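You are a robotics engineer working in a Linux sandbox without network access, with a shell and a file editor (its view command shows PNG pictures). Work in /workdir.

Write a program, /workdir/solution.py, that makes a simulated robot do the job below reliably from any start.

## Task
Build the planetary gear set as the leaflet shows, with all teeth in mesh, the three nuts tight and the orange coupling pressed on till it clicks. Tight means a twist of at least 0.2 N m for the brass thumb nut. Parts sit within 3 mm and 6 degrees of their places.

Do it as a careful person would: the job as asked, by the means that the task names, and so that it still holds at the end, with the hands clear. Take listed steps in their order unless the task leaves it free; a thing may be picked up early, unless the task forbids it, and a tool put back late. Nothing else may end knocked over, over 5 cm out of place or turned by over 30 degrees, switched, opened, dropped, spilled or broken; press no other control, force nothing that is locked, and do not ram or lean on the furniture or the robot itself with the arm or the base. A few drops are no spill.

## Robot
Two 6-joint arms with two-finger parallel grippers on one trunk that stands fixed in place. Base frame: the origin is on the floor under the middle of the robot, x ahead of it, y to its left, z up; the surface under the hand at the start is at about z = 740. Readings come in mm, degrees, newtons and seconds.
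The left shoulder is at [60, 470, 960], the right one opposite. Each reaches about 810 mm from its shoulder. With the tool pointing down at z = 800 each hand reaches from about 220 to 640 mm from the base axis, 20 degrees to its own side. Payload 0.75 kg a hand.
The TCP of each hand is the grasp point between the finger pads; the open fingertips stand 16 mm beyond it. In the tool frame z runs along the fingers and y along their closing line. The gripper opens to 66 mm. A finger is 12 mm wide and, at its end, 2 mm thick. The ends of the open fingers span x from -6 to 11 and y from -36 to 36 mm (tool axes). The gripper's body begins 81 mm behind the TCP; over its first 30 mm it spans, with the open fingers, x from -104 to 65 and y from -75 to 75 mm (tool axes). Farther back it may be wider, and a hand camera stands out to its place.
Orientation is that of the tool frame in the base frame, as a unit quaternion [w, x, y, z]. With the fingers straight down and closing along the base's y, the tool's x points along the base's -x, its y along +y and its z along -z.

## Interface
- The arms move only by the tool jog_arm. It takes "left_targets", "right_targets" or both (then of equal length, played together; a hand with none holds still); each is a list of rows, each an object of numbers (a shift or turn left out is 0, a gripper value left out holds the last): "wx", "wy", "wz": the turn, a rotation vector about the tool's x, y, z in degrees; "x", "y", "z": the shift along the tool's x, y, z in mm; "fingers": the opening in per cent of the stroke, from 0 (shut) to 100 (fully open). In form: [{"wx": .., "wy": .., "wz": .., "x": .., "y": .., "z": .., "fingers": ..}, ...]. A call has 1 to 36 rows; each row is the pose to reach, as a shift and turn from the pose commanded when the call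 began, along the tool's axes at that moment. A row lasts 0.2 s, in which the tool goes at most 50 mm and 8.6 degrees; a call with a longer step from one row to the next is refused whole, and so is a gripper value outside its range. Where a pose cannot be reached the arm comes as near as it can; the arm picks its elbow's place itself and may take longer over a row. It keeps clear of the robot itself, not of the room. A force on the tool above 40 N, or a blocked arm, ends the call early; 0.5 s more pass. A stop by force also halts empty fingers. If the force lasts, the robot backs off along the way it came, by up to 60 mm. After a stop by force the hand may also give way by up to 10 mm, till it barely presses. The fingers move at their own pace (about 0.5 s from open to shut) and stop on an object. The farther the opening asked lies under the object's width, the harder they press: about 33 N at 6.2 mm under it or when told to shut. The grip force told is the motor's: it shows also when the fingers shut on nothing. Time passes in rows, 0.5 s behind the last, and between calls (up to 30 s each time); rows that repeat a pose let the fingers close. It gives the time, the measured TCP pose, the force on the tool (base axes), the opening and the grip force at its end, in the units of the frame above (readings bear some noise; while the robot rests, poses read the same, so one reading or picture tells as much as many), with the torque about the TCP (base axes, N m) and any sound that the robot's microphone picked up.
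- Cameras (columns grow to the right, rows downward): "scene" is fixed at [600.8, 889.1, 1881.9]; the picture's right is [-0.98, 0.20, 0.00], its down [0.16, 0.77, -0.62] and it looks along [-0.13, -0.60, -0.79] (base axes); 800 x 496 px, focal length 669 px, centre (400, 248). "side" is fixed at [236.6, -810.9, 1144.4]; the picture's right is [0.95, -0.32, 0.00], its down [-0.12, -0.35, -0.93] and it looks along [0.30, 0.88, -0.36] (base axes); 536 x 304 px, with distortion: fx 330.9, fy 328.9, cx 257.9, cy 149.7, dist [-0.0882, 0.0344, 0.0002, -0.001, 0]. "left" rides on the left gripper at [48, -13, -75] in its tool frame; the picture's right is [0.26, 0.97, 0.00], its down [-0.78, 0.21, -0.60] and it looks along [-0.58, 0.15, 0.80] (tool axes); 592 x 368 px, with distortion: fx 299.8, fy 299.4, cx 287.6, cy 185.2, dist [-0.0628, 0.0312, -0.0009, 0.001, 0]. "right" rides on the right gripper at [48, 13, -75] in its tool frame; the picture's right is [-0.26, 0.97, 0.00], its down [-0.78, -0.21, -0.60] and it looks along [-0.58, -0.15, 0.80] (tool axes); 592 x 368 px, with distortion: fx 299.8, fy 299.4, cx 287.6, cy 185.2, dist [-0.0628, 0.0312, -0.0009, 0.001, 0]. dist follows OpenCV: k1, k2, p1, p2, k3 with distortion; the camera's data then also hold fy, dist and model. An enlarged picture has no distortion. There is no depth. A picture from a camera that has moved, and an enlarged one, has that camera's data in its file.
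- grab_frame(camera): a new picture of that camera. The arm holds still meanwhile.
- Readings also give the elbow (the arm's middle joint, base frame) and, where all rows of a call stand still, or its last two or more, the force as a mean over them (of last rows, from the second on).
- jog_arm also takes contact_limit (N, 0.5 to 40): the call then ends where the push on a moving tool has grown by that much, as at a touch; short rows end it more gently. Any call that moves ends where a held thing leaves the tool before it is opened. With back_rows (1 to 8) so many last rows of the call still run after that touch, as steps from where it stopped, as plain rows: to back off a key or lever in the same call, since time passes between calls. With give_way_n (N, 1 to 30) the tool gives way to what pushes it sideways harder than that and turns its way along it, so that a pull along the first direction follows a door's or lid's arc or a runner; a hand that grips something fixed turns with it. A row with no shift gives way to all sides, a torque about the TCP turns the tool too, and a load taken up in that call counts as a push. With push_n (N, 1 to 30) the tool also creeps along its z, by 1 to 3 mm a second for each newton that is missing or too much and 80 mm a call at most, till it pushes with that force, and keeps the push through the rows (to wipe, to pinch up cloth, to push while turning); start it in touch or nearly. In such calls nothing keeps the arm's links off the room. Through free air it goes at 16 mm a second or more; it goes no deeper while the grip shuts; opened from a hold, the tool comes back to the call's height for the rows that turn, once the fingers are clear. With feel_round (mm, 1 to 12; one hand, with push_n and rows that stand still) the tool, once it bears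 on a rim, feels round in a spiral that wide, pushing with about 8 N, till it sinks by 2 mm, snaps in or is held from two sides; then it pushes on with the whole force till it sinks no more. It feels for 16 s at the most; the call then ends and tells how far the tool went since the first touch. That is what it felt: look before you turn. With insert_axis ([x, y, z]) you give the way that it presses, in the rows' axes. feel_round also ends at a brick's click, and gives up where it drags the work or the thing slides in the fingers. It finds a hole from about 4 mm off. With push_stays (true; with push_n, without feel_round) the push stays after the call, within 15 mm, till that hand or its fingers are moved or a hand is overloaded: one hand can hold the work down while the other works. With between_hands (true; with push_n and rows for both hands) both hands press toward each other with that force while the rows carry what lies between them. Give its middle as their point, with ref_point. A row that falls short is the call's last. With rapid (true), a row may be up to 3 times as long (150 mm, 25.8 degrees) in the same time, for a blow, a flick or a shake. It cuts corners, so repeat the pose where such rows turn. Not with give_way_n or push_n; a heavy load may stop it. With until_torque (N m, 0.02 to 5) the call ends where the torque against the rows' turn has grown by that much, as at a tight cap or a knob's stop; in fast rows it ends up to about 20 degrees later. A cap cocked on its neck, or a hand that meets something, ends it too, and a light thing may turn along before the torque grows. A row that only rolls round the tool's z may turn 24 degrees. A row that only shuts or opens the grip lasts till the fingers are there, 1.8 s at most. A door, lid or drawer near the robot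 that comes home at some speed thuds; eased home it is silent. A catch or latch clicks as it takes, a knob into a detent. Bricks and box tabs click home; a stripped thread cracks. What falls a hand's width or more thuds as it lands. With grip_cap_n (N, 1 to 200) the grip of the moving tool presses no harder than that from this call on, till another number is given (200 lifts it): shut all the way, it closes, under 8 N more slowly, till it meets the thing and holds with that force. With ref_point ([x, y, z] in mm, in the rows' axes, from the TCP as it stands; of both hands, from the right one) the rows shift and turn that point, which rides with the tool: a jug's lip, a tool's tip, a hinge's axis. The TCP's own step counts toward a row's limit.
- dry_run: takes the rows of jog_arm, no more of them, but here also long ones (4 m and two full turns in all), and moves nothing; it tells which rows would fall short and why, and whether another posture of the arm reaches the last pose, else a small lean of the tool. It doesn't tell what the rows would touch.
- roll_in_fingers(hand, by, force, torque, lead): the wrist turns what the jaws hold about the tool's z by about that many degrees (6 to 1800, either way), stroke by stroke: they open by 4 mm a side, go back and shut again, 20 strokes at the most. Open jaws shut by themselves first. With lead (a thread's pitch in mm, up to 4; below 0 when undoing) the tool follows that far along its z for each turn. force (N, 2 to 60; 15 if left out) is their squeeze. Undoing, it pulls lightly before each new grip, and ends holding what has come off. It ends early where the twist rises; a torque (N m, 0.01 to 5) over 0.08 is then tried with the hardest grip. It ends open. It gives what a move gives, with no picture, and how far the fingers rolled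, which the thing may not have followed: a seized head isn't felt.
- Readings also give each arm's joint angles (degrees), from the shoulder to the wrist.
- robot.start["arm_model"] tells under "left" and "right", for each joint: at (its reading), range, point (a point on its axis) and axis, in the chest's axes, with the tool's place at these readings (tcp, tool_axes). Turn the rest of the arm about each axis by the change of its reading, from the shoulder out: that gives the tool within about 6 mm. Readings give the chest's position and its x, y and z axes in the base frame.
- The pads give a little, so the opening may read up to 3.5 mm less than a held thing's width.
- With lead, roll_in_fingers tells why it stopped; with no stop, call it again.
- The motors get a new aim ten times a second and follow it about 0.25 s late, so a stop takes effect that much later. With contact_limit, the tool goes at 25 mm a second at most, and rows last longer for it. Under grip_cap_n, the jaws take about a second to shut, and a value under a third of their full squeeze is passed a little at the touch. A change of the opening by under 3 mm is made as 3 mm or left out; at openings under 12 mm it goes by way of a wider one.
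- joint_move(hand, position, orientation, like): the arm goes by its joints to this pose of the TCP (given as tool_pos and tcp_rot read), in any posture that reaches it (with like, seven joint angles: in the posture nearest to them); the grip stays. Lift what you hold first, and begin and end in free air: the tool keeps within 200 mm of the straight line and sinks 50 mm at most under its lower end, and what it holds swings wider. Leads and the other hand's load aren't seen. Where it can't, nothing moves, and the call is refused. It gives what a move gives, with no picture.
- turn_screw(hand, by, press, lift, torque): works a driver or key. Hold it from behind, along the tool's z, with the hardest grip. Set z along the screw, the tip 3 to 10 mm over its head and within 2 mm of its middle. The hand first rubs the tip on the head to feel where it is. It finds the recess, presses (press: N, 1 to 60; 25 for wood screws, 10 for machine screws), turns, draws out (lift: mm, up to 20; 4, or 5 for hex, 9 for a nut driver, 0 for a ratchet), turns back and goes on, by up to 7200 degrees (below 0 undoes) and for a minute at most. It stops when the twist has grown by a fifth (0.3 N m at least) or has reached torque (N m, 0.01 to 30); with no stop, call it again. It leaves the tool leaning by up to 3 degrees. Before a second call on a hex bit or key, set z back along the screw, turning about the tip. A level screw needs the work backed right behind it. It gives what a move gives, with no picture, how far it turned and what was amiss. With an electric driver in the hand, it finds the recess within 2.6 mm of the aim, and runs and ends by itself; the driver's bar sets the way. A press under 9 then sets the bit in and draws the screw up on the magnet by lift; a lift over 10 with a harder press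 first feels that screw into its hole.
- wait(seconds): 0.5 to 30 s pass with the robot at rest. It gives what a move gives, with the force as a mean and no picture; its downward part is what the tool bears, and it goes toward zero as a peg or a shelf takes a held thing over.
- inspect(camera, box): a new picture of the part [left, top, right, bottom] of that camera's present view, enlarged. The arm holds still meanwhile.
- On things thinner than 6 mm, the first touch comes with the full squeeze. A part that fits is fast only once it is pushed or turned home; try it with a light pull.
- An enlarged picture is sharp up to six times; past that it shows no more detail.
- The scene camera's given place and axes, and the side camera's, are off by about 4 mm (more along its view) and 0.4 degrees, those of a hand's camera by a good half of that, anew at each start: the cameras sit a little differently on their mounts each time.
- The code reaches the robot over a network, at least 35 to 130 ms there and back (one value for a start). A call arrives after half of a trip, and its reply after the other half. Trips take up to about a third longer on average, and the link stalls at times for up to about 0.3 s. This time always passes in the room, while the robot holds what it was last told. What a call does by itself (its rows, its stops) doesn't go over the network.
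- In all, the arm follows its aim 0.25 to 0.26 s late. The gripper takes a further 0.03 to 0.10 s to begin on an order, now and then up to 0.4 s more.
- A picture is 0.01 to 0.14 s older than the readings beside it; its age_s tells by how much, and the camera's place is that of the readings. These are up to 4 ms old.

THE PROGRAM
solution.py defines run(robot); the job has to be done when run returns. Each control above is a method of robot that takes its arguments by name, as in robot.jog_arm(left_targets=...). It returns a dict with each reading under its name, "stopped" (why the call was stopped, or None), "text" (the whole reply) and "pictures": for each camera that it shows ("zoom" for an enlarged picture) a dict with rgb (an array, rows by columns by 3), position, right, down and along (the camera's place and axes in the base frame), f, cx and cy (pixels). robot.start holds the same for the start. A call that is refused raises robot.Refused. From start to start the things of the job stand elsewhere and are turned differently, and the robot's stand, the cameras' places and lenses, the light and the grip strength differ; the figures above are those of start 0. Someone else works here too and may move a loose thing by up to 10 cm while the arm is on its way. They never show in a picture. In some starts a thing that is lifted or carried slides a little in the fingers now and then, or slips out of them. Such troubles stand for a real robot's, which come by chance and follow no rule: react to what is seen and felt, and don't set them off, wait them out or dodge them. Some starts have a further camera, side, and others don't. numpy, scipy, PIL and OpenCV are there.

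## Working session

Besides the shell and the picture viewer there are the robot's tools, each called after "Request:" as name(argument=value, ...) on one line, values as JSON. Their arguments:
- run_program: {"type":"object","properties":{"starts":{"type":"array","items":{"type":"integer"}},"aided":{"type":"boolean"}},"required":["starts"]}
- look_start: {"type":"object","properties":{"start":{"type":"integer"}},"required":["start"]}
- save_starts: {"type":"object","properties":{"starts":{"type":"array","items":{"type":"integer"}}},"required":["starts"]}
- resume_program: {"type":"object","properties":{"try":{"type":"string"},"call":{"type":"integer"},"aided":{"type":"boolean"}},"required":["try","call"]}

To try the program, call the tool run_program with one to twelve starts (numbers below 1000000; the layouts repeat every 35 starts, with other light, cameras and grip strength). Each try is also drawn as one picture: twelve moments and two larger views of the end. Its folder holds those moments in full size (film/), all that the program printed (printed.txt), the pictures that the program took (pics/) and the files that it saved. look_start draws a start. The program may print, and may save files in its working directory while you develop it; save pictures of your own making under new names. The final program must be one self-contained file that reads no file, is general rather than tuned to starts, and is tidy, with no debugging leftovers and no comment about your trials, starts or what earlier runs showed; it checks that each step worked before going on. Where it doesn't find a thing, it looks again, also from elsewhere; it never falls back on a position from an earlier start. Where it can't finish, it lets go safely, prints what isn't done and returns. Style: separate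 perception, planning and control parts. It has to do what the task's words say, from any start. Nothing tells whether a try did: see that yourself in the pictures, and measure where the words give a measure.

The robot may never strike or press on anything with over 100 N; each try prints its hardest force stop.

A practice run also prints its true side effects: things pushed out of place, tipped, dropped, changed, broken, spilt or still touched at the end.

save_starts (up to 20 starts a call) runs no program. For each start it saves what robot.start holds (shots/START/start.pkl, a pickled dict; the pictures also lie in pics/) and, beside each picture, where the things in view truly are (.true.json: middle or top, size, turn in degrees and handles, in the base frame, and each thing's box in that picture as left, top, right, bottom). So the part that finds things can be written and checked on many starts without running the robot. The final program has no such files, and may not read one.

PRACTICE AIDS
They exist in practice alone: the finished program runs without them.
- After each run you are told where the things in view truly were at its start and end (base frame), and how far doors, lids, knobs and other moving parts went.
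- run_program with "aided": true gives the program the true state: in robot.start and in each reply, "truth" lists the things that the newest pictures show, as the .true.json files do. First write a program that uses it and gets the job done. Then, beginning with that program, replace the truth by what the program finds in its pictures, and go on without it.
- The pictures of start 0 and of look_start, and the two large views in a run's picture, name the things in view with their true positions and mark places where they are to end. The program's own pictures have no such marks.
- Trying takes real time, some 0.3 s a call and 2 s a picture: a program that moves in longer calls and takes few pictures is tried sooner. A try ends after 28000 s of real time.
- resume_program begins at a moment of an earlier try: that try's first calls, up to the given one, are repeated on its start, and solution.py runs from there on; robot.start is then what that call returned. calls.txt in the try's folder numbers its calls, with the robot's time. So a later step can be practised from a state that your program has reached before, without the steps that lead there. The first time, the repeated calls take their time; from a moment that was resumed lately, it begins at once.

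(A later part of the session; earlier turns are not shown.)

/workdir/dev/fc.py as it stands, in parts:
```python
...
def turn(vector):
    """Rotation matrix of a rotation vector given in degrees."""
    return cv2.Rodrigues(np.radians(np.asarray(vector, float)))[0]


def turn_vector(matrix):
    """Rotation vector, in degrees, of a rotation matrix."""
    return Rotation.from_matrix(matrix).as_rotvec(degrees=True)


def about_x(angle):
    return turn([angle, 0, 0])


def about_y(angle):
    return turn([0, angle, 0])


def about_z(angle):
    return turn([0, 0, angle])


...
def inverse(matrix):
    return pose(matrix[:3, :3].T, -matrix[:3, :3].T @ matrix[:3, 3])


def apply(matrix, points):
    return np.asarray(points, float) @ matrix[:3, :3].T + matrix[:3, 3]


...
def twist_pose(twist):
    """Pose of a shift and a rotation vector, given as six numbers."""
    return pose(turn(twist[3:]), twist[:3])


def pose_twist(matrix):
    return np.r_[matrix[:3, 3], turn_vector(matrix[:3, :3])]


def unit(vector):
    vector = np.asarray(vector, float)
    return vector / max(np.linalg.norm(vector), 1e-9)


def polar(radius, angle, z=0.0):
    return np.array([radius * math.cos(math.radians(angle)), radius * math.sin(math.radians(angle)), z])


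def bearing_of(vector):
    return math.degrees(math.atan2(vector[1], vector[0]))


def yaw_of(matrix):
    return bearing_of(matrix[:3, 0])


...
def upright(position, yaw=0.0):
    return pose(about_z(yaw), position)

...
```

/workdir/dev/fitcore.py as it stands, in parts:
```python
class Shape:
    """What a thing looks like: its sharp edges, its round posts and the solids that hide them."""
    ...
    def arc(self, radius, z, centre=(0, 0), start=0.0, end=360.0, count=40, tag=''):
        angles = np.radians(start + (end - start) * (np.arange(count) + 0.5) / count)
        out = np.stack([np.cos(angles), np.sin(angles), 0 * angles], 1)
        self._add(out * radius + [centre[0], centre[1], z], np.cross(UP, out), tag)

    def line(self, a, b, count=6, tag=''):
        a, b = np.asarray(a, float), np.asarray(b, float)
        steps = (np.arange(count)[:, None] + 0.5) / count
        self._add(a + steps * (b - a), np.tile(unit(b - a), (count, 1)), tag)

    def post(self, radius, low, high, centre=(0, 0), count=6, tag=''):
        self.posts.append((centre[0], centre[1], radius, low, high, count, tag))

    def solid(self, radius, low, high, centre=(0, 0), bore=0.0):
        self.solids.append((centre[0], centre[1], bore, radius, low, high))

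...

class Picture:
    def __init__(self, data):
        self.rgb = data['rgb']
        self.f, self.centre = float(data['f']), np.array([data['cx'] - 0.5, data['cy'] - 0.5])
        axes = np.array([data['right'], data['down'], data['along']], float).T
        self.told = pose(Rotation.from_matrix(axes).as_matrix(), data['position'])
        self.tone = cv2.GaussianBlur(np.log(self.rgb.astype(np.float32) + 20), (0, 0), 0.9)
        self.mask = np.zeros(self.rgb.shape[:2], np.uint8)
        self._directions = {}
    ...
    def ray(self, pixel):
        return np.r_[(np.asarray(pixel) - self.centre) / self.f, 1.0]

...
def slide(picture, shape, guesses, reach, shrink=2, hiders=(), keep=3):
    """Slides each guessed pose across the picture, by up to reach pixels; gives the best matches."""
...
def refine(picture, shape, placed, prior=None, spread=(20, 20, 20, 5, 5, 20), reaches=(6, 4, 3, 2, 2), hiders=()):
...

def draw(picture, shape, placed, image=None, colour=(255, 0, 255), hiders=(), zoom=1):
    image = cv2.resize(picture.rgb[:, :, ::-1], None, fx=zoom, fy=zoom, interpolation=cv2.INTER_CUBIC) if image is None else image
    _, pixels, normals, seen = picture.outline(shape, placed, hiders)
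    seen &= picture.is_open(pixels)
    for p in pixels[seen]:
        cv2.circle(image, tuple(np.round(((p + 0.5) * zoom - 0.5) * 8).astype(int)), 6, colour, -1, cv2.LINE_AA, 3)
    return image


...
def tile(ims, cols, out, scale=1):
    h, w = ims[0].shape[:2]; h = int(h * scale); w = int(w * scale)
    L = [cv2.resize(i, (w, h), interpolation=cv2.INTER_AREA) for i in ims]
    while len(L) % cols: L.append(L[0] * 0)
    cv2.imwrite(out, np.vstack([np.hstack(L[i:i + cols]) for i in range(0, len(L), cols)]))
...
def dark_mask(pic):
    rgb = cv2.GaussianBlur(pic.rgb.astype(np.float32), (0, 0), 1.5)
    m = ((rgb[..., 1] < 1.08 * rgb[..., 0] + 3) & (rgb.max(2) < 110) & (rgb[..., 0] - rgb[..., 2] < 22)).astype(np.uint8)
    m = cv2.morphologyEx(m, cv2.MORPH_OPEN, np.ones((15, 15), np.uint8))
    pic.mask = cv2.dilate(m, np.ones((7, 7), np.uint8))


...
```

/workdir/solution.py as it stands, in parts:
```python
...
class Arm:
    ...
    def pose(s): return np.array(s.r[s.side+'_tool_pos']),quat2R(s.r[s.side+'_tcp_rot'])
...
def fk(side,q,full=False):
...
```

```bash
cd /workdir; cat > src/b_kinematics.py <<'EOF'


# ======================================================================== the arms' geometry

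TABLE = 740.0
DOWN = np.diag([-1.0, 1.0, -1.0])                  # the tool with its fingers straight down
POINTING = np.array([[0, 0, 1.0], [0, 1, 0], [-1, 0, 0]])
SHOULDERS = {'left': np.array([60.0, 470.0, 960.0]), 'right': np.array([60.0, -470.0, 960.0])}
UPPER_ARM, FOREARM, HAND = np.array([59.55, 0.0, 300.0]), 300.0, 199.73
JOINT_LOW, JOINT_HIGH = np.array([-150, -90, 19, -120, 15, -165]), np.array([150, 67, 150, 120, 122, 165])
STROKE, TIP = 66.0, 16.0                           # the gripper's opening; the fingertips beyond the TCP


def chain(side, joints):
    """The tool's pose at these joint angles, and a point on each joint's axis with its direction."""
    shoulder, waist = SHOULDERS[side], about_z(joints[0])
    upper = waist @ about_y(joints[1])
    elbow = shoulder + upper @ UPPER_ARM
    fore = upper @ about_y(joints[2] - 90) @ about_x(joints[3])
    wrist = elbow + fore[:, 0] * FOREARM
    hand = fore @ about_y(joints[4]) @ about_x(joints[5])
    points = np.array([shoulder, shoulder, elbow, elbow, wrist, wrist])
    axes = np.array([UP, waist[:, 1], waist[:, 1], fore[:, 0], fore[:, 1], hand[:, 0]])
    return pose(hand @ POINTING, wrist + hand[:, 0] * HAND), points, axes


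def solve_joints(side, tool):
    """Joint angles for a pose of the tool; beyond the arm's reach, those of the stretched arm."""
    x, y, z = tool[:3, 3] - tool[:3, 2] * HAND - SHOULDERS[side]
    upper, bend = math.hypot(*UPPER_ARM), math.atan2(UPPER_ARM[0], UPPER_ARM[2])
    span = min(max(math.hypot(x, y, z), 20.0), upper + FOREARM - 1e-6)
    lift = math.acos((upper ** 2 + span ** 2 - FOREARM ** 2) / (2 * upper * span)) + math.atan2(z, math.hypot(x, y))
    inner = math.acos((upper ** 2 + FOREARM ** 2 - span ** 2) / (2 * upper * FOREARM))
    arm = np.degrees([math.atan2(y, x), math.pi / 2 - bend - lift, math.pi - inner + bend])
    m = (about_z(arm[0]) @ about_y(arm[1] + arm[2] - 90)).T @ tool[:3, :3] @ POINTING.T
    wrist = [math.atan2(m[1, 0], -m[2, 0]), math.acos(min(max(m[0, 0], -1), 1)), math.atan2(m[0, 1], m[0, 2])]
    return np.r_[arm, np.degrees(wrist)]


def within_limits(joints):
    return bool(np.all(joints > JOINT_LOW) and np.all(joints < JOINT_HIGH))


def leaning(heading, lean=0.0):
    """The tool with its camera's side away from heading and its fingers leaning toward heading."""
    return about_z(heading) @ about_y(-lean) @ DOWN


def twists_at(frame, points, axes):
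    """Twists, in this frame, of turning by one degree about each of the axes."""
    shifts = np.radians(np.cross(axes, frame[:3, 3] - points))
    return np.hstack([shifts @ frame[:3, :3], axes @ frame[:3, :3]]).T


def twists_from(frame, other):
    """The matrix that takes a small twist in the other frame to the same motion in this frame."""
    shifts = np.vstack([frame[:3, :3].T @ other[:3, :3], np.zeros((3, 3))])
    return np.hstack([shifts, twists_at(frame, other[:3, 3], other[:3, :3].T)])


class ArmModel:
    """Where an arm's tool and camera truly are: errors of its base, its joints' zeros and its camera's mount."""

    SPREAD = np.array([5, 5, 2, 0.4, 0.4, 0.4, 1, 1, 1.5, 3, 3, 3, 2, 2, 2, 0.25, 0.25, 0.25])

    def __init__(self, side, told_mount):
        self.side, self.told_mount = side, told_mount
        self.adopt(np.zeros(18))

    def adopt(self, errors):
        shoulder = pose(position=SHOULDERS[self.side])
        self.errors, self.zeros = errors, errors[6:12]
        self.base = shoulder @ twist_pose(errors[:6]) @ inverse(shoulder)
        self.mount = self.told_mount @ twist_pose(errors[12:])

    def tool(self, joints):
        return self.base @ chain(self.side, joints + self.zeros)[0]

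    def joints_for(self, tool):
        return solve_joints(self.side, inverse(self.base) @ tool) - self.zeros

    def reaches(self, tool):
        return within_limits(solve_joints(self.side, inverse(self.base) @ tool)) and within_limits(self.joints_for(tool))

    def sensitivity(self, joints, frame):
        """How each error moves the camera, as twists in the given frame."""
        tool, points, axes = chain(self.side, joints + self.zeros)
        return np.hstack([twists_from(frame, pose(position=SHOULDERS[self.side])),
                          twists_at(frame, apply(self.base, points), axes @ self.base[:3, :3].T),
                          twists_from(frame, self.base @ tool @ self.mount)])
EOF
python - <<'EOF'
import re
s=open('/workdir/dev/fitcore.py').read()
i=s.index('class Picture'); j=s.index('def draw(')
open('/workdir/src/c_shape.py','w').write('\n\n# ======================================================================== the parts\' shapes\n\n'+s[:i].rstrip()+'\n')
open('/workdir/src/e_fit.py','w').write('\n\n# ======================================================================== perception\n\n'+s[i:j].rstrip()+'\n')
open('/workdir/dev/tools.py','w').write('\n\n'+s[j:]+'\n')
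EOF
cat > src/d_parts.py <<'EOF'


STUDS = [polar(66, angle)[:2] for angle in (60, 180, 300)]


def housing_shape():
    shape = Shape()
    shape.arc(46, 53.5, count=60)
    shape.arc(46, 29.8, count=24)
    shape.arc(21.4, 34.35, count=24)
    shape.arc(25.7, 35.4, count=24)
    shape.post(56, 14, 51, count=4)
    shape.solid(56, 0, 53.5, bore=46)
    shape.solid(25.7, 29.8, 35.4, bore=21.6)
    corners = [(-88, -80, 11.6), (80, -80, 11.6), (80, 80, 11.6), (-88, 80, 11.6)]
    for a, b in zip(corners, corners[1:] + corners[:1]):
        shape.line(a, b, count=10)
    for stud in STUDS:
        angle = bearing_of(stud)
        shape.arc(56, 53.5, start=angle + 12, end=angle + 108, count=18)
        shape.arc(10, 53.5, stud, angle - 90, angle + 90, count=8)
        shape.post(3, 57, 97, stud, count=8)
        shape.solid(3, 53.5, 100.6, stud)
        shape.solid(10, 0, 53.5, stud)
        shape.solid(10, 0, 53.5, stud * 57 / 66)
    return shape


HOUSING = housing_shape()
EOF
cat > src/f_calib.py <<'EOF'


class Calibration:
    """Works out both arms' errors and the housing's places from the pictures in which the housing was measured."""

    READING_NOISE = np.diag(np.square([0.25, 0.25, 0.25, 0.05, 0.05, 0.05]))

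    def __init__(self, models):
        self.models, self.places, self.sightings = models, [], []

    @property
    def housing(self):
        return self.places[-1]

    def housing_moved(self, roughly):
        self.places.append(upright([roughly[0, 3], roughly[1, 3], TABLE], yaw_of(roughly)))

    def add(self, model, joints, seen, information):
        noise = 4 * np.linalg.inv(information + 1e-4 * np.eye(6)) + self.READING_NOISE
        self.sightings.append((self.models.index(model), len(self.places) - 1, joints, seen, np.linalg.inv(noise)))
        self.solve()

    def solve(self):
        size = 36 + 3 * len(self.places)
        stiffness = np.r_[np.tile(ArmModel.SPREAD, 2), np.full(size - 36, 100.0)] ** -2
        for trust in (1e6, 100.0, 25.0, 25.0):
            errors = np.concatenate([model.errors for model in self.models] + [np.zeros(size - 36)])
            normal, pull = np.diag(stiffness), -stiffness * errors
            for arm, place, joints, seen, weight in self.sightings:
                model, housing = self.models[arm], self.places[place]
                misfit = pose_twist(inverse(housing) @ model.tool(joints) @ model.mount @ seen)
                slope = np.zeros((6, size))
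                slope[:, 18 * arm:18 * arm + 18] = model.sensitivity(joints, housing)
                slope[:, 36 + 3 * place:39 + 3 * place] = -np.eye(6)[:, [0, 1, 5]]
                weighted = slope.T @ weight / (1 + misfit @ weight @ misfit / trust)
                normal += weighted @ slope
                pull -= weighted @ misfit
            self.covariance = np.linalg.inv(normal)
            step = self.covariance @ pull
            for arm, model in enumerate(self.models):
                model.adopt(model.errors + step[18 * arm:18 * arm + 18])
            self.places = [place @ upright([x, y, 0], yaw) for place, (x, y, yaw) in zip(self.places, step[36:].reshape(-1, 3))]
EOF
cat > src/j_arm.py <<'EOF'


# ======================================================================== control

def between(start, end, step=30.0, swing=6.0):
    """Poses from start to end, at most step and swing apart."""
    shift, rotation = end[:3, 3] - start[:3, 3], turn_vector(end[:3, :3] @ start[:3, :3].T)
    count = max(1, math.ceil(np.linalg.norm(shift) / step), math.ceil(np.linalg.norm(rotation) / swing))
    return [pose(turn(rotation * k) @ start[:3, :3], start[:3, 3] + shift * k) for k in np.arange(1, count + 1) / count]


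class Arm:
    """One arm with its gripper and camera. It is told true poses, and makes up for the joints' sag and friction."""

    def __init__(self, robot, side):
        self.robot, self.side = robot, side
        start = robot.start['pictures'][side]
        self.lens = float(start['f']), np.array([start['cx'], start['cy']]), np.array(start['rgb'].shape[1::-1])
        self.model = ArmModel(side, inverse(self.read_pose(robot.start)) @ Picture(start).told)
        self.extra_sag, self.extra_friction = np.zeros(6), np.zeros(6)
        self.note(robot.start)
        self.lose_track()

    def read_pose(self, reply):
        w, x, y, z = reply[self.side + '_tcp_rot']
        return pose(Rotation.from_quat([x, y, z, w]).as_matrix(), reply[self.side + '_tool_pos'])

    def note(self, reply):
        self.reply, self.joints = reply, solve_joints(self.side, self.read_pose(reply))
        self.width, self.force = reply[self.side + '_gripper_width'], np.array(reply[self.side + '_wrist_force'])

    @property
    def tool(self):
        return self.model.tool(self.joints)

    def droop(self, joints):
        """How far each joint sags from its command, and how far friction makes it trail."""
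        _, points, _ = chain(self.side, joints)
        elbow, wrist = (points[[2, 4]] - points[0]) @ polar(1, joints[0])
        load = (9.2 * elbow + 12.5 * wrist) / 1000
        sag = np.array([0, 0.139 * load + 0.06, 0.35, 0, 0, 0]) + self.extra_sag
        friction = np.array([0.12, 0.315 + 0.062 * abs(load), 0.3, 0.1, 0.25, 0.15]) + self.extra_friction
        return sag, np.maximum(friction, 0.03)

    def lose_track(self, stopped=False):
        """Guesses the commanded pose after a call that changed it by itself."""
        sag = 0 if stopped else self.droop(self.joints)[0]
        self.command, self.aim, self.tracked = chain(self.side, self.joints - sag)[0], self.joints, False

    def anchor(self):
        """In free air: tells the commanded pose outright, so that it is known again."""
        if not self.tracked:
            x, y, z, w = Rotation.from_matrix(self.command[:3, :3]).as_quat()
            try:
                self.note(self.robot.joint_move(hand=self.side, position=self.command[:3, 3].tolist(),
                                                orientation=[float(w), float(x), float(y), float(z)]))
                self.tracked = True
            except self.robot.Refused:
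                pass

    def send(self, commands, opening=None, **options):
        """Plays commanded poses as rows; gives the reason if the call was stopped."""
        steps = []
        for command in commands:
            steps += between(steps[-1] if steps else self.command, command, 48, 8.3)
        for first in range(0, len(steps), 36):
            rows = [dict(zip(('x', 'y', 'z', 'wx', 'wy', 'wz'), pose_twist(inverse(self.command) @ step).tolist()))
                    for step in steps[first:first + 36]]
            if opening is not None:
                rows[0]['fingers'] = float(np.clip(100 * opening / STROKE, 0, 100))
            self.note(self.robot.jog_arm(**{self.side + '_targets': rows}, **options))
            self.command = steps[first:first + 36][-1]
            if self.reply['stopped']:
                self.lose_track(stopped=True)
                return self.reply['stopped']
        return None

    def follow(self, path, free=True, **options):
        """Takes the tool along true poses, a row each. Moves in free air teach the arm its sag and friction."""
        sag, friction = self.droop(self.joints)
        last = self.joints
        way = np.clip((solve_joints(self.side, self.command) + sag - last) / friction, -1, 1)
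        commands = []
        for tool in path:
            goal = self.model.joints_for(tool)
            sag, friction = self.droop(goal)
            way, last = np.clip(way + (goal - last) / 0.04, -1, 1), goal
            commands.append(chain(self.side, goal - sag + way * friction)[0])
        stopped = self.send(commands, **options)
        if free and not stopped:
            miss = np.clip(self.joints - last, -0.6, 0.6) * (np.abs(way) > 0.99)
            self.extra_sag = np.clip(self.extra_sag + 0.45 * miss, -2, 2)
            self.extra_friction = np.clip(self.extra_friction - 0.2 * miss * way, -0.4, 0.5)
        return stopped

    def glide(self, goal, step=12.0, **options):
        """Moves straight to a pose, slowing down toward its end."""
        start = self.tool
        near = between(goal, start, min(step, 4.0), 1.5)[0]
        return self.follow(between(start, near, step) + between(near, goal, 2.0, 0.8), **options)

    def swing(self, goal, **options):
        """Goes to a pose by the joints, easing in and out."""
        start, end = self.joints, self.model.joints_for(goal)
        count = math.ceil(np.max(np.abs(end - start) / [3, 3, 4, 5, 5, 5])) + 2
        shares = 0.5 - 0.5 * np.cos(np.pi * np.arange(1, count + 1) / count)
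        return self.follow([self.model.tool(start + (end - start) * share) for share in shares], **options)

    def look(self, points=None, margin=0.1):
        """A picture from the hand's camera, enlarged round the given points."""
        focal, centre, size = self.lens
        low, high = np.zeros(2), size
        if points is not None:
            seen = apply(inverse(self.tool @ self.model.mount), points)
            pixels = np.clip(seen[:, :2] / np.maximum(seen[:, 2:], 1) * focal + centre, 0, size)
            low, high = pixels.min(0), pixels.max(0)
        box = size * np.clip(np.max((high - low) / size) * (1 + 2 * margin), 1 / 6, 1)
        corner = np.clip((low + high - box) / 2, 0, size - box)
        reply = self.robot.inspect(camera=self.side, box=[int(v) for v in np.r_[corner, corner + box]])
        picture = Picture(reply['pictures']['zoom'])
        self.joints = picture.joints = solve_joints(self.side, picture.told @ inverse(self.model.told_mount))
        picture.model, picture.opening = self.model, self.width
        return picture
EOF
cat > dev/build.sh <<'EOF'
#!/bin/bash
# usage: build.sh [harness.py]
cd /workdir; cat src/*.py > dev/core.py; cat dev/core.py dev/tools.py > dev/lib.py
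if [ -n "$1" ]; then cat dev/lib.py dev/$1 > solution.py; else cp dev/core.py solution.py; fi
python -m py_compile solution.py
EOF
chmod +x dev/build.sh; dev/build.sh; cd dev; python - <<'EOF'
from lib import *
import pickle,b
q=np.array([20,30,70,10,60,25.]);T=chain('left',q)[0];print(solve_joints('left',T),b.fk('left',q)[0]-T[:3,3]); print(leaning(0,20))
s=pickle.load(open('../shots/0/start.pkl','rb'))
p=s['pictures']['scene']; print(p.keys()); P=Picture(p)
for u,h in (((466,211),12),((441,241),12),((491,317),12),((335,159),8),((414,119),20)):
    d=P.told[:3,:3]@P.ray(u); print(P.told[:3,3]+d*(740+h-P.told[2,3])/d[2])
for k in (0,5,11,20):
  s=pickle.load(open(f'../shots/{k}/start.pkl','rb'))
  for sd in ('left','right'):
    w,x,y,z=s[sd+'_tcp_rot']; T=pose(Rotation.from_quat([x,y,z,w]).as_matrix(),s[sd+'_tool_pos']); print(pose_twist(inverse(T)@Picture(s['pictures'][sd]).told), s['pictures'][sd]['f'],s['pictures'][sd]['rgb'].shape, T[:3,3])
EOF
```

```text
[20. 30. 70. 10. 60. 25.] [-0.  0. -0.]
[[-0.94  0.    0.34]
 [ 0.    1.    0.  ]
 [-0.34  0.   -0.94]]
dict_keys(['position', 'right', 'down', 'along', 'f', 'cx', 'cy', 'age_s', 'rgb'])
[252.38 -48.96 752.  ]
[328.11  23.21 752.  ]
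[277.7  231.07 752.  ]
[ 515.46 -277.    748.  ]
[ 301.49 -365.12  760.  ]
[ 47.54 -12.79 -74.48 -31.11 -23.92  72.32] 299.8 (368, 592, 3) [ 329.5  125.7 1028.4]
[ 47.53  12.74 -75.56 -25.66 -33.35 100.73] 299.8 (368, 592, 3) [ 355.5 -219.1 1071.6]
[ 47.94 -11.9  -73.77 -31.19 -24.06  72.4 ] 299.8 (368, 592, 3) [ 272.9   94.6 1067.3]
[ 47.2   12.78 -75.19 -25.62 -33.48 100.82] 299.8 (368, 592, 3) [ 316.2 -156.1 1074.9]
[ 47.94 -13.15 -74.21 -31.22 -23.99  72.39] 299.8 (368, 592, 3) [ 258.9  129.3 1085.7]
[ 47.78  13.14 -75.41 -25.78 -33.36 100.8 ] 299.8 (368, 592, 3) [ 330.9 -122.2 1016.9]
[ 47.84 -13.09 -74.33 -31.14 -23.93  72.43] 299.8 (368, 592, 3) [ 339.9  242.8 1068.9]
[ 47.4   12.93 -75.32 -25.66 -33.44 100.77] 299.8 (368, 592, 3) [348.9 -45.4 961.2]
```

```bash
cd /workdir; python - <<'EOF'
s=open('src/b_kinematics.py').read()
s=s.replace("STROKE, TIP =","MOUNTS = {'left': twist_pose([47.79, -12.69, -74.18, -31.146, -23.974, 72.444]),      # the cameras, in the tool's frame\n          'right': twist_pose([47.63, 12.66, -75.35, -25.665, -33.362, 100.802])}\nSTROKE, TIP =")
s=s.replace("""    def __init__(self, side, told_mount):
        self.side, self.told_mount = side, told_mount
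""","""    def __init__(self, side):
        self.side = side
""").replace("self.told_mount @","MOUNTS[self.side] @")
open('src/b_kinematics.py','w').write(s)
s=open('src/j_arm.py').read()
s=s.replace("ArmModel(side, inverse(self.read_pose(robot.start)) @ Picture(start).told)","ArmModel(side)").replace("inverse(self.model.told_mount)","inverse(MOUNTS[self.side])")
open('src/j_arm.py','w').write(s)
EOF
cat > dev/h_common.py <<'EOF'


import pickle, time, os
class Rec:
    def __init__(s, robot, n=0): s.r = robot; s.n = n; s.start = robot.start; s.Refused = robot.Refused
    def __getattr__(s, k):
        if k.startswith('__') or k == 'r': raise AttributeError(k)
        f = getattr(s.r, k)
        def g(**kw):
            s.n += 1
            return f(**kw)
        return g
EOF
cat > dev/h_collect.py <<'EOF'

def viewpoint(arm, point, distance, lean=0, swing=0, roll=0, bank=0):
    """tool pose looking at point"""
    heading = bearing_of(point - SHOULDERS[arm.side])
    for extra in range(0, 70, 4):
        for k in (1, 0.7, 0.4):
            R = about_z(heading + swing * k) @ about_x(bank) @ about_y(-(lean + extra)) @ DOWN @ about_z(roll)
            eye = point - R @ unit([-0.36, 0, 0.93]) * distance
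            T = pose(R, eye - R @ MOUNTS[arm.side][:3, 3])
            if arm.model.reaches(T) and arm.model.joints_for(T)[2] > 26: return T
    return None

def ball(p, r): return np.array(p) + r * np.vstack([np.eye(3), -np.eye(3)])
def park(arm):
    s = 1 if arm.side == 'left' else -1
    arm.swing(pose(leaning(-15 * s, 0), SHOULDERS[arm.side] + polar(280, -15 * s, 60)))
def store(log, name, pic, guess):
    log.append(dict(name=name, side=pic.model.side, joints=pic.joints, opening=pic.opening, guess=guess, cam=pic.model.tool(pic.joints) @ pic.model.mount,
        data=dict(rgb=pic.rgb, f=pic.f, cx=pic.centre[0] + .5, cy=pic.centre[1] + .5, right=pic.told[:3, 0], down=pic.told[:3, 1], along=pic.told[:3, 2], position=pic.told[:3, 3])))
def run(robot):
    arms = {s: Arm(robot, s) for s in ('left', 'right')}
    cal = Calibration([a.model for a in arms.values()]); cal.housing_moved(upright(np.array([489, 44, 740]) + polar(4, -92), -92))
    log = []
    for a in arms.values(): a.anchor(); park(a)
    parts = dict(left=[('bearing', 431, 230, 12, 30, -111), ('carrier', 472, 442, 44, 45, 176), ('pin', 438, 351, 33, 22, 0), ('bush', 373, 359, 17, 20, 0), ('planet', 404, 308, 15, 25, 176), ('sun', 278, 331, 71, 45, 134), ('nut', 278, 231, 14, 28, 0)],
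                 right=[('ring', 522, -142, 18, 80, 6), ('top', 599, -301, 10, 50, 168), ('small', 515, -277, 10, 32, 0), ('coupling', 301, -365, 30, 38, 0), ('cover', 318, -160, 32, 80, -86)])
    for side, a in arms.items():
        for i, (d, lean, sw, roll, bank) in enumerate([(280, 0, 0, 0, 0), (260, 20, 35, 30, 0), (260, 10, -35, -30, 0), (230, 0, 0, 50, -15), (230, 0, 0, -50, 15), (250, 35, 0, 0, 0)]):
            H = cal.housing; T = viewpoint(a, H[:3, 3] + [0, 0, 50], d, lean, sw, roll, bank); a.swing(T)
            pic = a.look(ball(H[:3, 3] + [0, 0, 45], 95), 0.15 if i < 2 else 0.05); dark_mask(pic)
            g = inverse(a.model.tool(pic.joints) @ a.model.mount) @ H
            m = slide(pic, HOUSING, [g @ pose(about_z(x)) for x in ((-4, 0, 4) if i < 2 else (0,))], pic.f * (0.13 if i < 2 else 0.05), shrink=4)
            X, sc, info, n = max((refine(pic, HOUSING, p, reaches=(12, 10, 8, 6, 4, 3, 2)) for _, p in m), key=lambda r: r[1])
            print(side, i, 'score %.2f' % sc, n, 'pred err', pose_twist(inverse(g) @ X), 'ctl', (a.tool - T)[:3, 3])
            if sc > 0.35: cal.add(a.model, pic.joints, X, info)
            store(log, 'housing', pic, H)
        print(a.model.errors)
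        for name, x, y, h, r, yaw in parts[side]:
            P = np.array([x, y, 740 + h / 2]); errs = []
            for lean, sw, roll in [(-15, 0, 0), (0, 70, 0), (25, 35, 0), (38, 0, 0), (20, -35, 0), (-5, -70, 0)]:
                T = viewpoint(a, P, 215 if r > 60 else 200, lean, sw, roll)
                if T is None: continue
                T[2, 3] = max(T[2, 3], 850); 
                if not a.model.reaches(T): continue
                a.swing(T); errs.append(np.linalg.norm((a.tool - T)[:3, 3]))
                store(log, name, a.look(ball(P, r), 0.05), upright([x, y, 740], yaw))
            print(name, np.array(errs), a.extra_sag, a.extra_friction)
        park(a)
    # the fingers of one hand seen by the other
    L, Rr = arms['left'], arms['right']
    P = np.array([330, -20, 900.])
    for yaw, op in ((90, 66), (45, 66), (0, 66), (135, 30), (90, 20), (90, 0)):
        Rr.swing(pose(leaning(yaw), P), opening=op); Rr.note(robot.wait(seconds=1))
        own = Rr.look(); store(log, 'own', own, Rr.tool)
        T = viewpoint(L, P + [0, 0, 30], 260, 55, 0, 0); L.swing(T)
        store(log, 'fingers', L.look(ball(P + [0, 0, 35], 65), 0), Rr.tool); log[-1]['width'] = Rr.width
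    print('t', L.reply['t'])
    pickle.dump(log, open('log.pkl', 'wb'))
EOF
dev/build.sh h_collect.py
```

```text
(no output)
```

Request:
run_program(starts=[0])

```text
start 0: the program crashed; ended at 319 s after 147 calls; force stops 0; side effects: none; picture: runs/012_start0/film.png
truly, at the start (base frame, mm): gear housing middle [489.0, 44.0, 790.0], turned -92.0 degrees; large bearing middle [431.0, 230.0, 746.0], turned -111.0 degrees; planet carrier middle [472.0, 442.0, 762.0], turned 176.0 degrees; planet pin middle [543.0, 169.0, 756.0], turned -72.0 degrees; bronze bush middle [491.0, 276.0, 749.0], turned 170.0 degrees; planet gear middle [297.0, 392.0, 748.0], turned -13.0 degrees; planet pin middle [671.0, 353.0, 756.0], turned -100.0 degrees; bronze bush middle [373.0, 359.0, 749.0], turned -44.0 degrees; planet gear middle [324.0, -14.0, 748.0], turned -109.0 degrees; planet pin middle [438.0, 351.0, 756.0], turned 20.0 degrees; bronze bush middle [477.0, 369.0, 749.0], turned 54.0 degrees; planet gear middle [404.0, 308.0, 748.0], turned 176.0 degrees; ring gear middle [522.0, -142.0, 749.0], turned 6.0 degrees; sun gear shaft middle [278.0, 331.0, 775.0], turned 134.0 degrees; carrier top middle [599.0, -301.0, 745.0], turned 168.0 degrees; housing cover middle [318.0, -160.0, 756.0], turned -86.0 degrees
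truly, at the end (base frame, mm): gear housing middle [489.0, 44.0, 790.0], turned -92.0 degrees; large bearing middle [431.0, 230.0, 746.0], turned -111.0 degrees; planet carrier middle [472.0, 442.0, 762.0], turned 176.0 degrees; planet pin middle [543.0, 169.0, 756.0], turned -72.0 degrees; bronze bush middle [491.0, 276.0, 749.0], turned 170.0 degrees; planet gear middle [297.0, 392.0, 748.0], turned -13.0 degrees; planet pin middle [671.0, 353.0, 756.0], turned -100.0 degrees; bronze bush middle [373.0, 359.0, 749.0], turned -44.0 degrees; planet gear middle [324.0, -14.0, 748.0], turned -109.0 degrees; planet pin middle [438.0, 351.0, 756.0], turned 20.0 degrees; bronze bush middle [477.0, 369.0, 749.0], turned 54.0 degrees; planet gear middle [404.0, 308.0, 748.0], turned 176.0 degrees; ring gear middle [522.0, -142.0, 749.0], turned 6.0 degrees; sun gear shaft middle [278.0, 331.0, 775.0], turned 134.0 degrees; carrier top middle [599.0, -301.0, 745.0], turned 168.0 degrees; housing cover middle [318.0, -160.0, 756.0], turned -86.0 degrees
4  1.11 0.23] [ 0.04 -0.03  0.11 -0.03 -0.1  -0.12] [ 0.02 -0.    0.05  0.02 -0.03  0.04]
planet [0.85 0.58 0.69 0.77 1.28] [ 0.06 -0.08  0.17 -0.18 -0.11  0.11] [ 0.02  0.03  0.1  -0.03  0.02 -0.05]
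sun [1.14 0.87 1.03] [-0.14  0.07  0.04  0.09 -0.07 -0.17] [ 0.01 -0.02  0.09 -0.02 -0.06 -0.07]
nut [1.58 0.65 0.93 0.73 1.07] [ 0.07 -0.06  0.16 -0.11 -0.11  0.07] [ 0.09  0.05  0.1   0.   -0.03 -0.17]
right 0 score 0.82 275 pred err [-4.2   3.17  4.7   3.24  0.13  0.16] ctl [-0.53  0.16 -0.65]
right 1 score 0.82 261 pred err [ 0.32  0.65  0.27  0.33  0.13 -0.15] ctl [ 0.55 -0.43 -0.6 ]
right 2 score 0.81 276 pred err [-0.51 -0.03  0.07 -0.17  0.13  0.08] ctl [-1.05 -0.13 -0.1 ]
right 3 score 0.78 241 pred err [0.01 1.2  0.49 0.1  0.45 0.13] ctl [-1.1  -0.48 -7.84]
right 4 score 0.81 254 pred err [ 0.32 -0.57 -0.06  0.1  -0.09  0.01] ctl [-0.95 -0.25  0.34]
right 5 score 0.81 251 pred err [ 0.79  0.72  0.24  0.1  -0.15 -0.08] ctl [1.05 0.6  0.17]
[ 2.43  0.44 -0.4   0.28  0.11 -0.13 -0.79  0.2  -0.12  2.09  2.59  0.32 -2.25 -1.3  -1.65 -0.19 -0.06 -0.  ]
ring [4.15 0.74 1.7  3.66 1.11] [ 0.03 -0.03  0.03 -0.04  0.11  0.17] [ 0.06  0.01  0.03  0.08 -0.07  0.08]
top [1.58 1.39 0.91 2.03 1.3 ] [ 0.05 -0.06  0.26 -0.02  0.05  0.04] [ 0.03  0.   -0.01  0.    0.02  0.  ]
small [1.79 1.18 0.44 1.62 0.73] [ 0.    0.01  0.05 -0.15  0.2   0.07] [ 0.06 -0.01  0.    0.07 -0.02 -0.02]
coupling [2.71 0.75 0.45] [-0.01 -0.07 -0.02 -0.14  0.    0.08] [ 0.02 -0.05  0.03  0.01 -0.1   0.05]
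cover [1.01 1.09 0.86 2.28 0.71] [ 0.02 -0.05  0.03 -0.05  0.17 -0.05] [ 0.   -0.06  0.02  0.05 -0.06  0.03]
Traceback (most recent call last):
  File "solution.py", line 725, in run
    T = viewpoint(L, P + [0, 0, 30], 260, 55, 0, 0); L.swing(T)
                                                     ~~~~~~~^^^
  File "solution.py", line 558, in swing
    start, end = self.joints, self.model.joints_for(goal)
                              ~~~~~~~~~~~~~~~~~~~~~^^^^^^
  File "solution.py", line 185, in joints_for
    return solve_joints(self.side, inverse(self.base) @ tool) - self.zeros
                                   ~~~~~~~~~~~~~~~~~~~^~~~~~
ValueError: matmul: Input operand 1 does not have enough dimensions (has 0, gufunc core with signature (n?,k),(k,m?)->(n?,m?) requires 1)
```

```bash
cd /workdir; head -16 runs/012_start0/printed.txt; python - <<'EOF'
s=open('dev/h_collect.py').read()
s=s.replace("    # the fingers","    pickle.dump(log, open('log.pkl', 'wb'))\n    # the fingers")
s=s.replace("T = viewpoint(L, P + [0, 0, 30], 260, 55, 0, 0); L.swing(T)","""Rl = leaning(-60, 35); T = pose(Rl, P + [0, 0, 30] - Rl @ unit([-0.62, 0.1, 0.78]) * 250 - Rl @ MOUNTS['left'][:3, 3]); L.swing(T)""")
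open('dev/h_collect.py','w').write(s)
EOF
dev/build.sh h_collect.py; cd dev; python -c "
from lib import *
P=np.array([330,-20,900.]);Rl = leaning(-60, 35); T = pose(Rl, P + [0, 0, 30] - Rl @ unit([-0.62, 0.1, 0.78]) * 250 - Rl @ MOUNTS['left'][:3, 3]);print(T,solve_joints('left',T), solve_joints('right',pose(leaning(90),P)))"
```

```text
left 0 score 0.78 267 pred err [  9.25 -11.37   2.72  -2.29  -2.53  -1.61] ctl [-1.02 -0.09  0.33]
left 1 score 0.79 248 pred err [ 1.08 -0.61  0.73  0.1   0.5   0.14] ctl [-0.05  0.26 -0.87]
left 2 score 0.76 261 pred err [ 0.1   0.37 -0.04  0.12  0.08 -0.05] ctl [ 0.33  0.75 -0.85]
left 3 score 0.80 237 pred err [ 0.48  1.16 -0.46  0.14 -0.02  0.  ] ctl [0.09 0.02 1.06]
left 4 score 0.80 257 pred err [ 0.06 -0.54  0.37 -0.33 -0.13  0.03] ctl [-1.06 -1.29 -1.35]
left 5 score 0.83 234 pred err [-0.07 -0.62  0.5   0.02  0.15  0.04] ctl [-0.94  0.77 -0.88]
[-0.    0.   -0.54  0.18 -0.3   0.    0.    0.05  0.28  3.    0.16 -2.   -1.64 -0.03  0.4  -0.24 -0.09 -0.06]
bearing [0.8  1.87 0.65 1.26 0.91] [-0.04  0.07 -0.    0.04  0.1  -0.15] [0.07 0.11 0.18 0.13 0.17 0.03]
carrier [0.86 1.65 1.06 0.47 0.19] [ 0.02 -0.06  0.08 -0.03 -0.01 -0.11] [ 0.04  0.07  0.08  0.08  0.03 -0.02]
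pin [0.51 0.35 0.38 1.12 0.94] [-0.08  0.09 -0.08  0.14  0.27 -0.17] [-0.01  0.04  0.04  0.1  -0.02  0.  ]
bush [0.74 1.3  0.4  1.11 0.23] [ 0.04 -0.03  0.11 -0.03 -0.1  -0.12] [ 0.02 -0.    0.05  0.02 -0.03  0.04]
planet [0.85 0.58 0.69 0.77 1.28] [ 0.06 -0.08  0.17 -0.18 -0.11  0.11] [ 0.02  0.03  0.1  -0.03  0.02 -0.05]
sun [1.14 0.87 1.03] [-0.14  0.07  0.04  0.09 -0.07 -0.17] [ 0.01 -0.02  0.09 -0.02 -0.06 -0.07]
nut [1.58 0.65 0.93 0.73 1.07] [ 0.07 -0.06  0.16 -0.11 -0.11  0.07] [ 0.09  0.05  0.1   0.   -0.03 -0.17]
right 0 score 0.82 275 pred err [-4.2   3.17  4.7   3.24  0.13  0.16] ctl [-0.53  0.16 -0.65]
right 1 score 0.82 261 pred err [ 0.32  0.65  0.27  0.33  0.13 -0.15] ctl [ 0.55 -0.43 -0.6 ]
[[ -0.41   0.87   0.29 240.98]
 [  0.71   0.5   -0.5  109.64]
 [ -0.57   0.    -0.82 967.38]
 [  0.     0.     0.     1.  ]] [-64.65  -7.36 123.93   5.57  28.64  -8.71] [ 59.04  37.82  63.86   0.    78.32 -30.96]
```

Request:
run_program(starts=[0])

```text
start 0: the program crashed; ended at 312 s after 144 calls; force stops 0; side effects: none; picture: runs/013_start0/film.png
truly, at the start (base frame, mm): gear housing middle [489.0, 44.0, 790.0], turned -92.0 degrees; large bearing middle [431.0, 230.0, 746.0], turned -111.0 degrees; planet carrier middle [472.0, 442.0, 762.0], turned 176.0 degrees; planet pin middle [543.0, 169.0, 756.0], turned -72.0 degrees; bronze bush middle [491.0, 276.0, 749.0], turned 170.0 degrees; planet gear middle [297.0, 392.0, 748.0], turned -13.0 degrees; planet pin middle [671.0, 353.0, 756.0], turned -100.0 degrees; bronze bush middle [373.0, 359.0, 749.0], turned -44.0 degrees; planet gear middle [324.0, -14.0, 748.0], turned -109.0 degrees; planet pin middle [438.0, 351.0, 756.0], turned 20.0 degrees; bronze bush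 middle [477.0, 369.0, 749.0], turned 54.0 degrees; planet gear middle [404.0, 308.0, 748.0], turned 176.0 degrees; ring gear middle [522.0, -142.0, 749.0], turned 6.0 degrees; sun gear shaft middle [278.0, 331.0, 775.0], turned 134.0 degrees; carrier top middle [599.0, -301.0, 745.0], turned 168.0 degrees; housing cover middle [318.0, -160.0, 756.0], turned -86.0 degrees
truly, at the end (base frame, mm): gear housing middle [489.0, 44.0, 790.0], turned -92.0 degrees; large bearing middle [431.0, 230.0, 746.0], turned -111.0 degrees; planet carrier middle [472.0, 442.0, 762.0], turned 176.0 degrees; planet pin middle [543.0, 169.0, 756.0], turned -72.0 degrees; bronze bush middle [491.0, 276.0, 749.0], turned 170.0 degrees; planet gear middle [297.0, 392.0, 748.0], turned -13.0 degrees; planet pin middle [671.0, 353.0, 756.0], turned -100.0 degrees; bronze bush middle [373.0, 359.0, 749.0], turned -44.0 degrees; planet gear middle [324.0, -14.0, 748.0], turned -109.0 degrees; planet pin middle [438.0, 351.0, 756.0], turned 20.0 degrees; bronze bush middle [477.0, 369.0, 749.0], turned 54.0 degrees; planet gear middle [404.0, 308.0, 748.0], turned 176.0 degrees; ring gear middle [522.0, -142.0, 749.0], turned 6.0 degrees; sun gear shaft middle [278.0, 331.0, 775.0], turned 134.0 degrees; carrier top middle [599.0, -301.0, 745.0], turned 168.0 degrees; housing cover middle [318.0, -160.0, 756.0], turned -86.0 degrees
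] ctl [-0.13  0.24 -0.18]
[ 0.    0.   -0.85  0.18 -0.29  0.   -0.    0.03  0.23  2.98  0.25 -2.09 -1.8  -0.41  0.25 -0.31 -0.08 -0.05]
bearing [0.91 1.68 1.43 0.13 0.15] [ 0.03  0.05  0.08 -0.03 -0.03 -0.08] [ 0.05  0.01 -0.   -0.01 -0.08 -0.15]
carrier [0.82 0.55 0.43 0.55 0.99] [-0.02 -0.    0.06  0.13 -0.02  0.01] [ 0.05 -0.   -0.   -0.02 -0.11 -0.08]
pin [0.95 0.61 0.3  1.13 1.5 ] [ 0.03 -0.05  0.06 -0.05 -0.07 -0.04] [ 0.1   0.    0.04  0.14 -0.12  0.12]
bush [1.36 0.54 0.5  0.78 0.6 ] [ 0.08  0.05 -0.04 -0.12  0.02  0.04] [ 0.12 -0.02  0.03  0.16 -0.06  0.14]
planet [0.99 1.66 2.02 1.18 0.57] [-0.03  0.03  0.03 -0.01  0.02 -0.23] [0.08 0.06 0.11 0.15 0.   0.16]
sun [1.1  1.35 0.89] [-0.12 -0.02  0.08 -0.05  0.01 -0.16] [ 0.02 -0.05  0.03  0.07 -0.04  0.11]
nut [0.65 0.48 0.6  0.62 0.79] [-0.03  0.01 -0.03 -0.07  0.13 -0.15] [ 0.1  -0.01  0.06  0.18 -0.12  0.18]
right 0 score 0.82 275 pred err [-3.95  3.62  4.81  3.23  0.17  0.02] ctl [-0.08  0.11  0.34]
right 1 score 0.82 262 pred err [ 0.13  0.52  0.07  0.32  0.09 -0.15] ctl [-0.18 -1.08 -1.21]
right 2 score 0.82 276 pred err [-0.69  0.04 -0.06 -0.19  0.11  0.13] ctl [-0.65  0.81 -1.28]
right 3 score 0.79 245 pred err [0.01 1.26 0.45 0.03 0.43 0.12] ctl [-0.32  0.2  -4.84]
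right 4 score 0.81 255 pred err [ 0.44 -0.44 -0.07  0.18 -0.09 -0.04] ctl [-0.06 -0.42  3.8 ]
right 5 score 0.80 252 pred err [ 0.52  0.68  0.43  0.16 -0.16 -0.12] ctl [ 1.26  1.33 -0.78]
[ 2.41  0.12 -0.54  0.22  0.05 -0.12 -0.73  0.23 -0.15  2.13  2.63  0.34 -2.39 -1.22 -1.92 -0.22 -0.03  0.02]
ring [2.33 1.02 0.71 4.33 0.87] [-0.01  0.02 -0.14  0.07  0.24 -0.02] [ 0.05  0.03  0.08  0.14 -0.06  0.02]
top [2.57 1.81 0.71 1.76 1.02] [-0.08 -0.04  0.11  0.19  0.04 -0.18] [0.06 0.04 0.   0.13 0.04 0.1 ]
small [3.83 1.92 0.42 2.07 1.4 ] [-0.04  0.08  0.02  0.05  0.16 -0.06] [ 0.04 -0.03  0.    0.07 -0.01 -0.08]
coupling [2.19 1.27 0.39] [ 0.01 -0.   -0.03 -0.05  0.07  0.07] [ 0.01 -0.06  0.03  0.   -0.1  -0.12]
cover [0.1  1.17 0.64 2.83 0.37] [ 0.   -0.03  0.11  0.01 -0.06 -0.09] [ 0.1  -0.    0.06  0.16 -0.08  0.05]
Traceback (most recent call last):
  File "solution.py", line 719, in run
    pickle.dump(log, open('log.pkl', 'wb'))
    ^^^^^^
NameError: name 'pickle' is not defined. Did you forget to import 'pickle'?
```

```bash
cd /workdir/dev; cat > show.py <<'EOF'
from lib import *
import pickle,sys
log=pickle.load(open('../runs/013_start0/log.pkl','rb'))
def pics(name): return [e for e in log if e['name']==name]
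if __name__=='__main__':
    ims=[]
    for n in sys.argv[2:]: ims+=[e['data']['rgb'][:,:,::-1] for e in pics(n)][:int(sys.argv[1])]
    tile(ims,3,'../v/a.png',1)
EOF
python show.py 6 fingers own
```

```text
Traceback (most recent call last):
  File "/workdir/dev/show.py", line 3, in <module>
    log=pickle.load(open('../runs/013_start0/log.pkl','rb'))
                    ~~~~^^^^^^^^^^^^^^^^^^^^^^^^^^^^^^^^^^^
FileNotFoundError: [Errno 2] No such file or directory: '../runs/013_start0/log.pkl'
```

View /workdir/v/a.png

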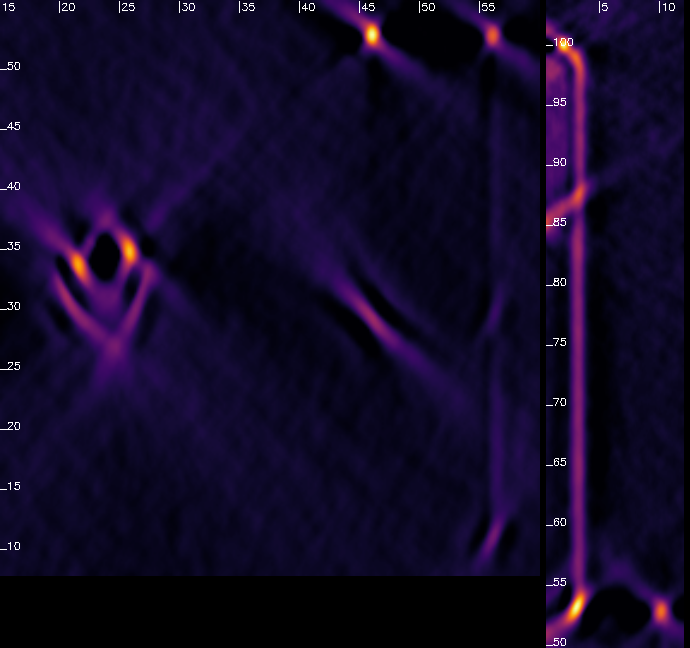

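```bash
cd /workdir; sed -i 's#cat dev/lib.py dev/$1#cat dev/lib.py dev/h_common.py dev/$1#' dev/build.sh; sed -i "s/            print(name, np.array(errs).*//; s/            print(side, i, 'score.*//" dev/h_collect.py; dev/build.sh h_collect.py; python -m pyflakes solution.py 2>&1 | head; sed -i 's/013_start0/014_start0/' dev/show.py
```

```text
python3.13: No module named pyflakes
```

Request:
run_program(starts=[0])

```text
start 0: the program ran to its end; ended at 355 s after 174 calls; force stops 0; side effects: none; picture: runs/014_start0/film.png
truly, at the start (base frame, mm): gear housing middle [489.0, 44.0, 790.0], turned -92.0 degrees; large bearing middle [431.0, 230.0, 746.0], turned -111.0 degrees; planet carrier middle [472.0, 442.0, 762.0], turned 176.0 degrees; planet pin middle [543.0, 169.0, 756.0], turned -72.0 degrees; bronze bush middle [491.0, 276.0, 749.0], turned 170.0 degrees; planet gear middle [297.0, 392.0, 748.0], turned -13.0 degrees; planet pin middle [671.0, 353.0, 756.0], turned -100.0 degrees; bronze bush middle [373.0, 359.0, 749.0], turned -44.0 degrees; planet gear middle [324.0, -14.0, 748.0], turned -109.0 degrees; planet pin middle [438.0, 351.0, 756.0], turned 20.0 degrees; bronze bush middle [477.0, 369.0, 749.0], turned 54.0 degrees; planet gear middle [404.0, 308.0, 748.0], turned 176.0 degrees; ring gear middle [522.0, -142.0, 749.0], turned 6.0 degrees; sun gear shaft middle [278.0, 331.0, 775.0], turned 134.0 degrees; carrier top middle [599.0, -301.0, 745.0], turned 168.0 degrees; housing cover middle [318.0, -160.0, 756.0], turned -86.0 degrees
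truly, at the end (base frame, mm): gear housing middle [489.0, 44.0, 790.0], turned -92.0 degrees; large bearing middle [431.0, 230.0, 746.0], turned -111.0 degrees; planet carrier middle [472.0, 442.0, 762.0], turned 176.0 degrees; planet pin middle [543.0, 169.0, 756.0], turned -72.0 degrees; bronze bush middle [491.0, 276.0, 749.0], turned 170.0 degrees; planet gear middle [297.0, 392.0, 748.0], turned -13.0 degrees; planet pin middle [671.0, 353.0, 756.0], turned -100.0 degrees; bronze bush middle [373.0, 359.0, 749.0], turned -44.0 degrees; planet gear middle [324.0, -14.0, 748.0], turned -109.0 degrees; planet pin middle [438.0, 351.0, 756.0], turned 20.0 degrees; bronze bush middle [477.0, 369.0, 749.0], turned 54.0 degrees; planet gear middle [404.0, 308.0, 748.0], turned 176.0 degrees; ring gear middle [522.0, -142.0, 749.0], turned 6.0 degrees; sun gear shaft middle [278.0, 331.0, 775.0], turned 134.0 degrees; carrier top middle [599.0, -301.0, 745.0], turned 168.0 degrees; housing cover middle [318.0, -160.0, 756.0], turned -86.0 degrees
[ 0.    0.   -1.25  0.18 -0.26  0.    0.   -0.02  0.23  3.02  0.3  -2.01 -1.53 -0.17  0.24 -0.32 -0.1  -0.06]
[ 2.4  -0.23 -0.56  0.2   0.12 -0.11 -0.7   0.24 -0.25  2.13  2.62  0.53 -1.84 -1.1  -1.92 -0.2  -0.09 -0.03]
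t 355.0
```

```bash
cd /workdir/dev; python show.py 6 fingers own
```

```text
(no output)
```

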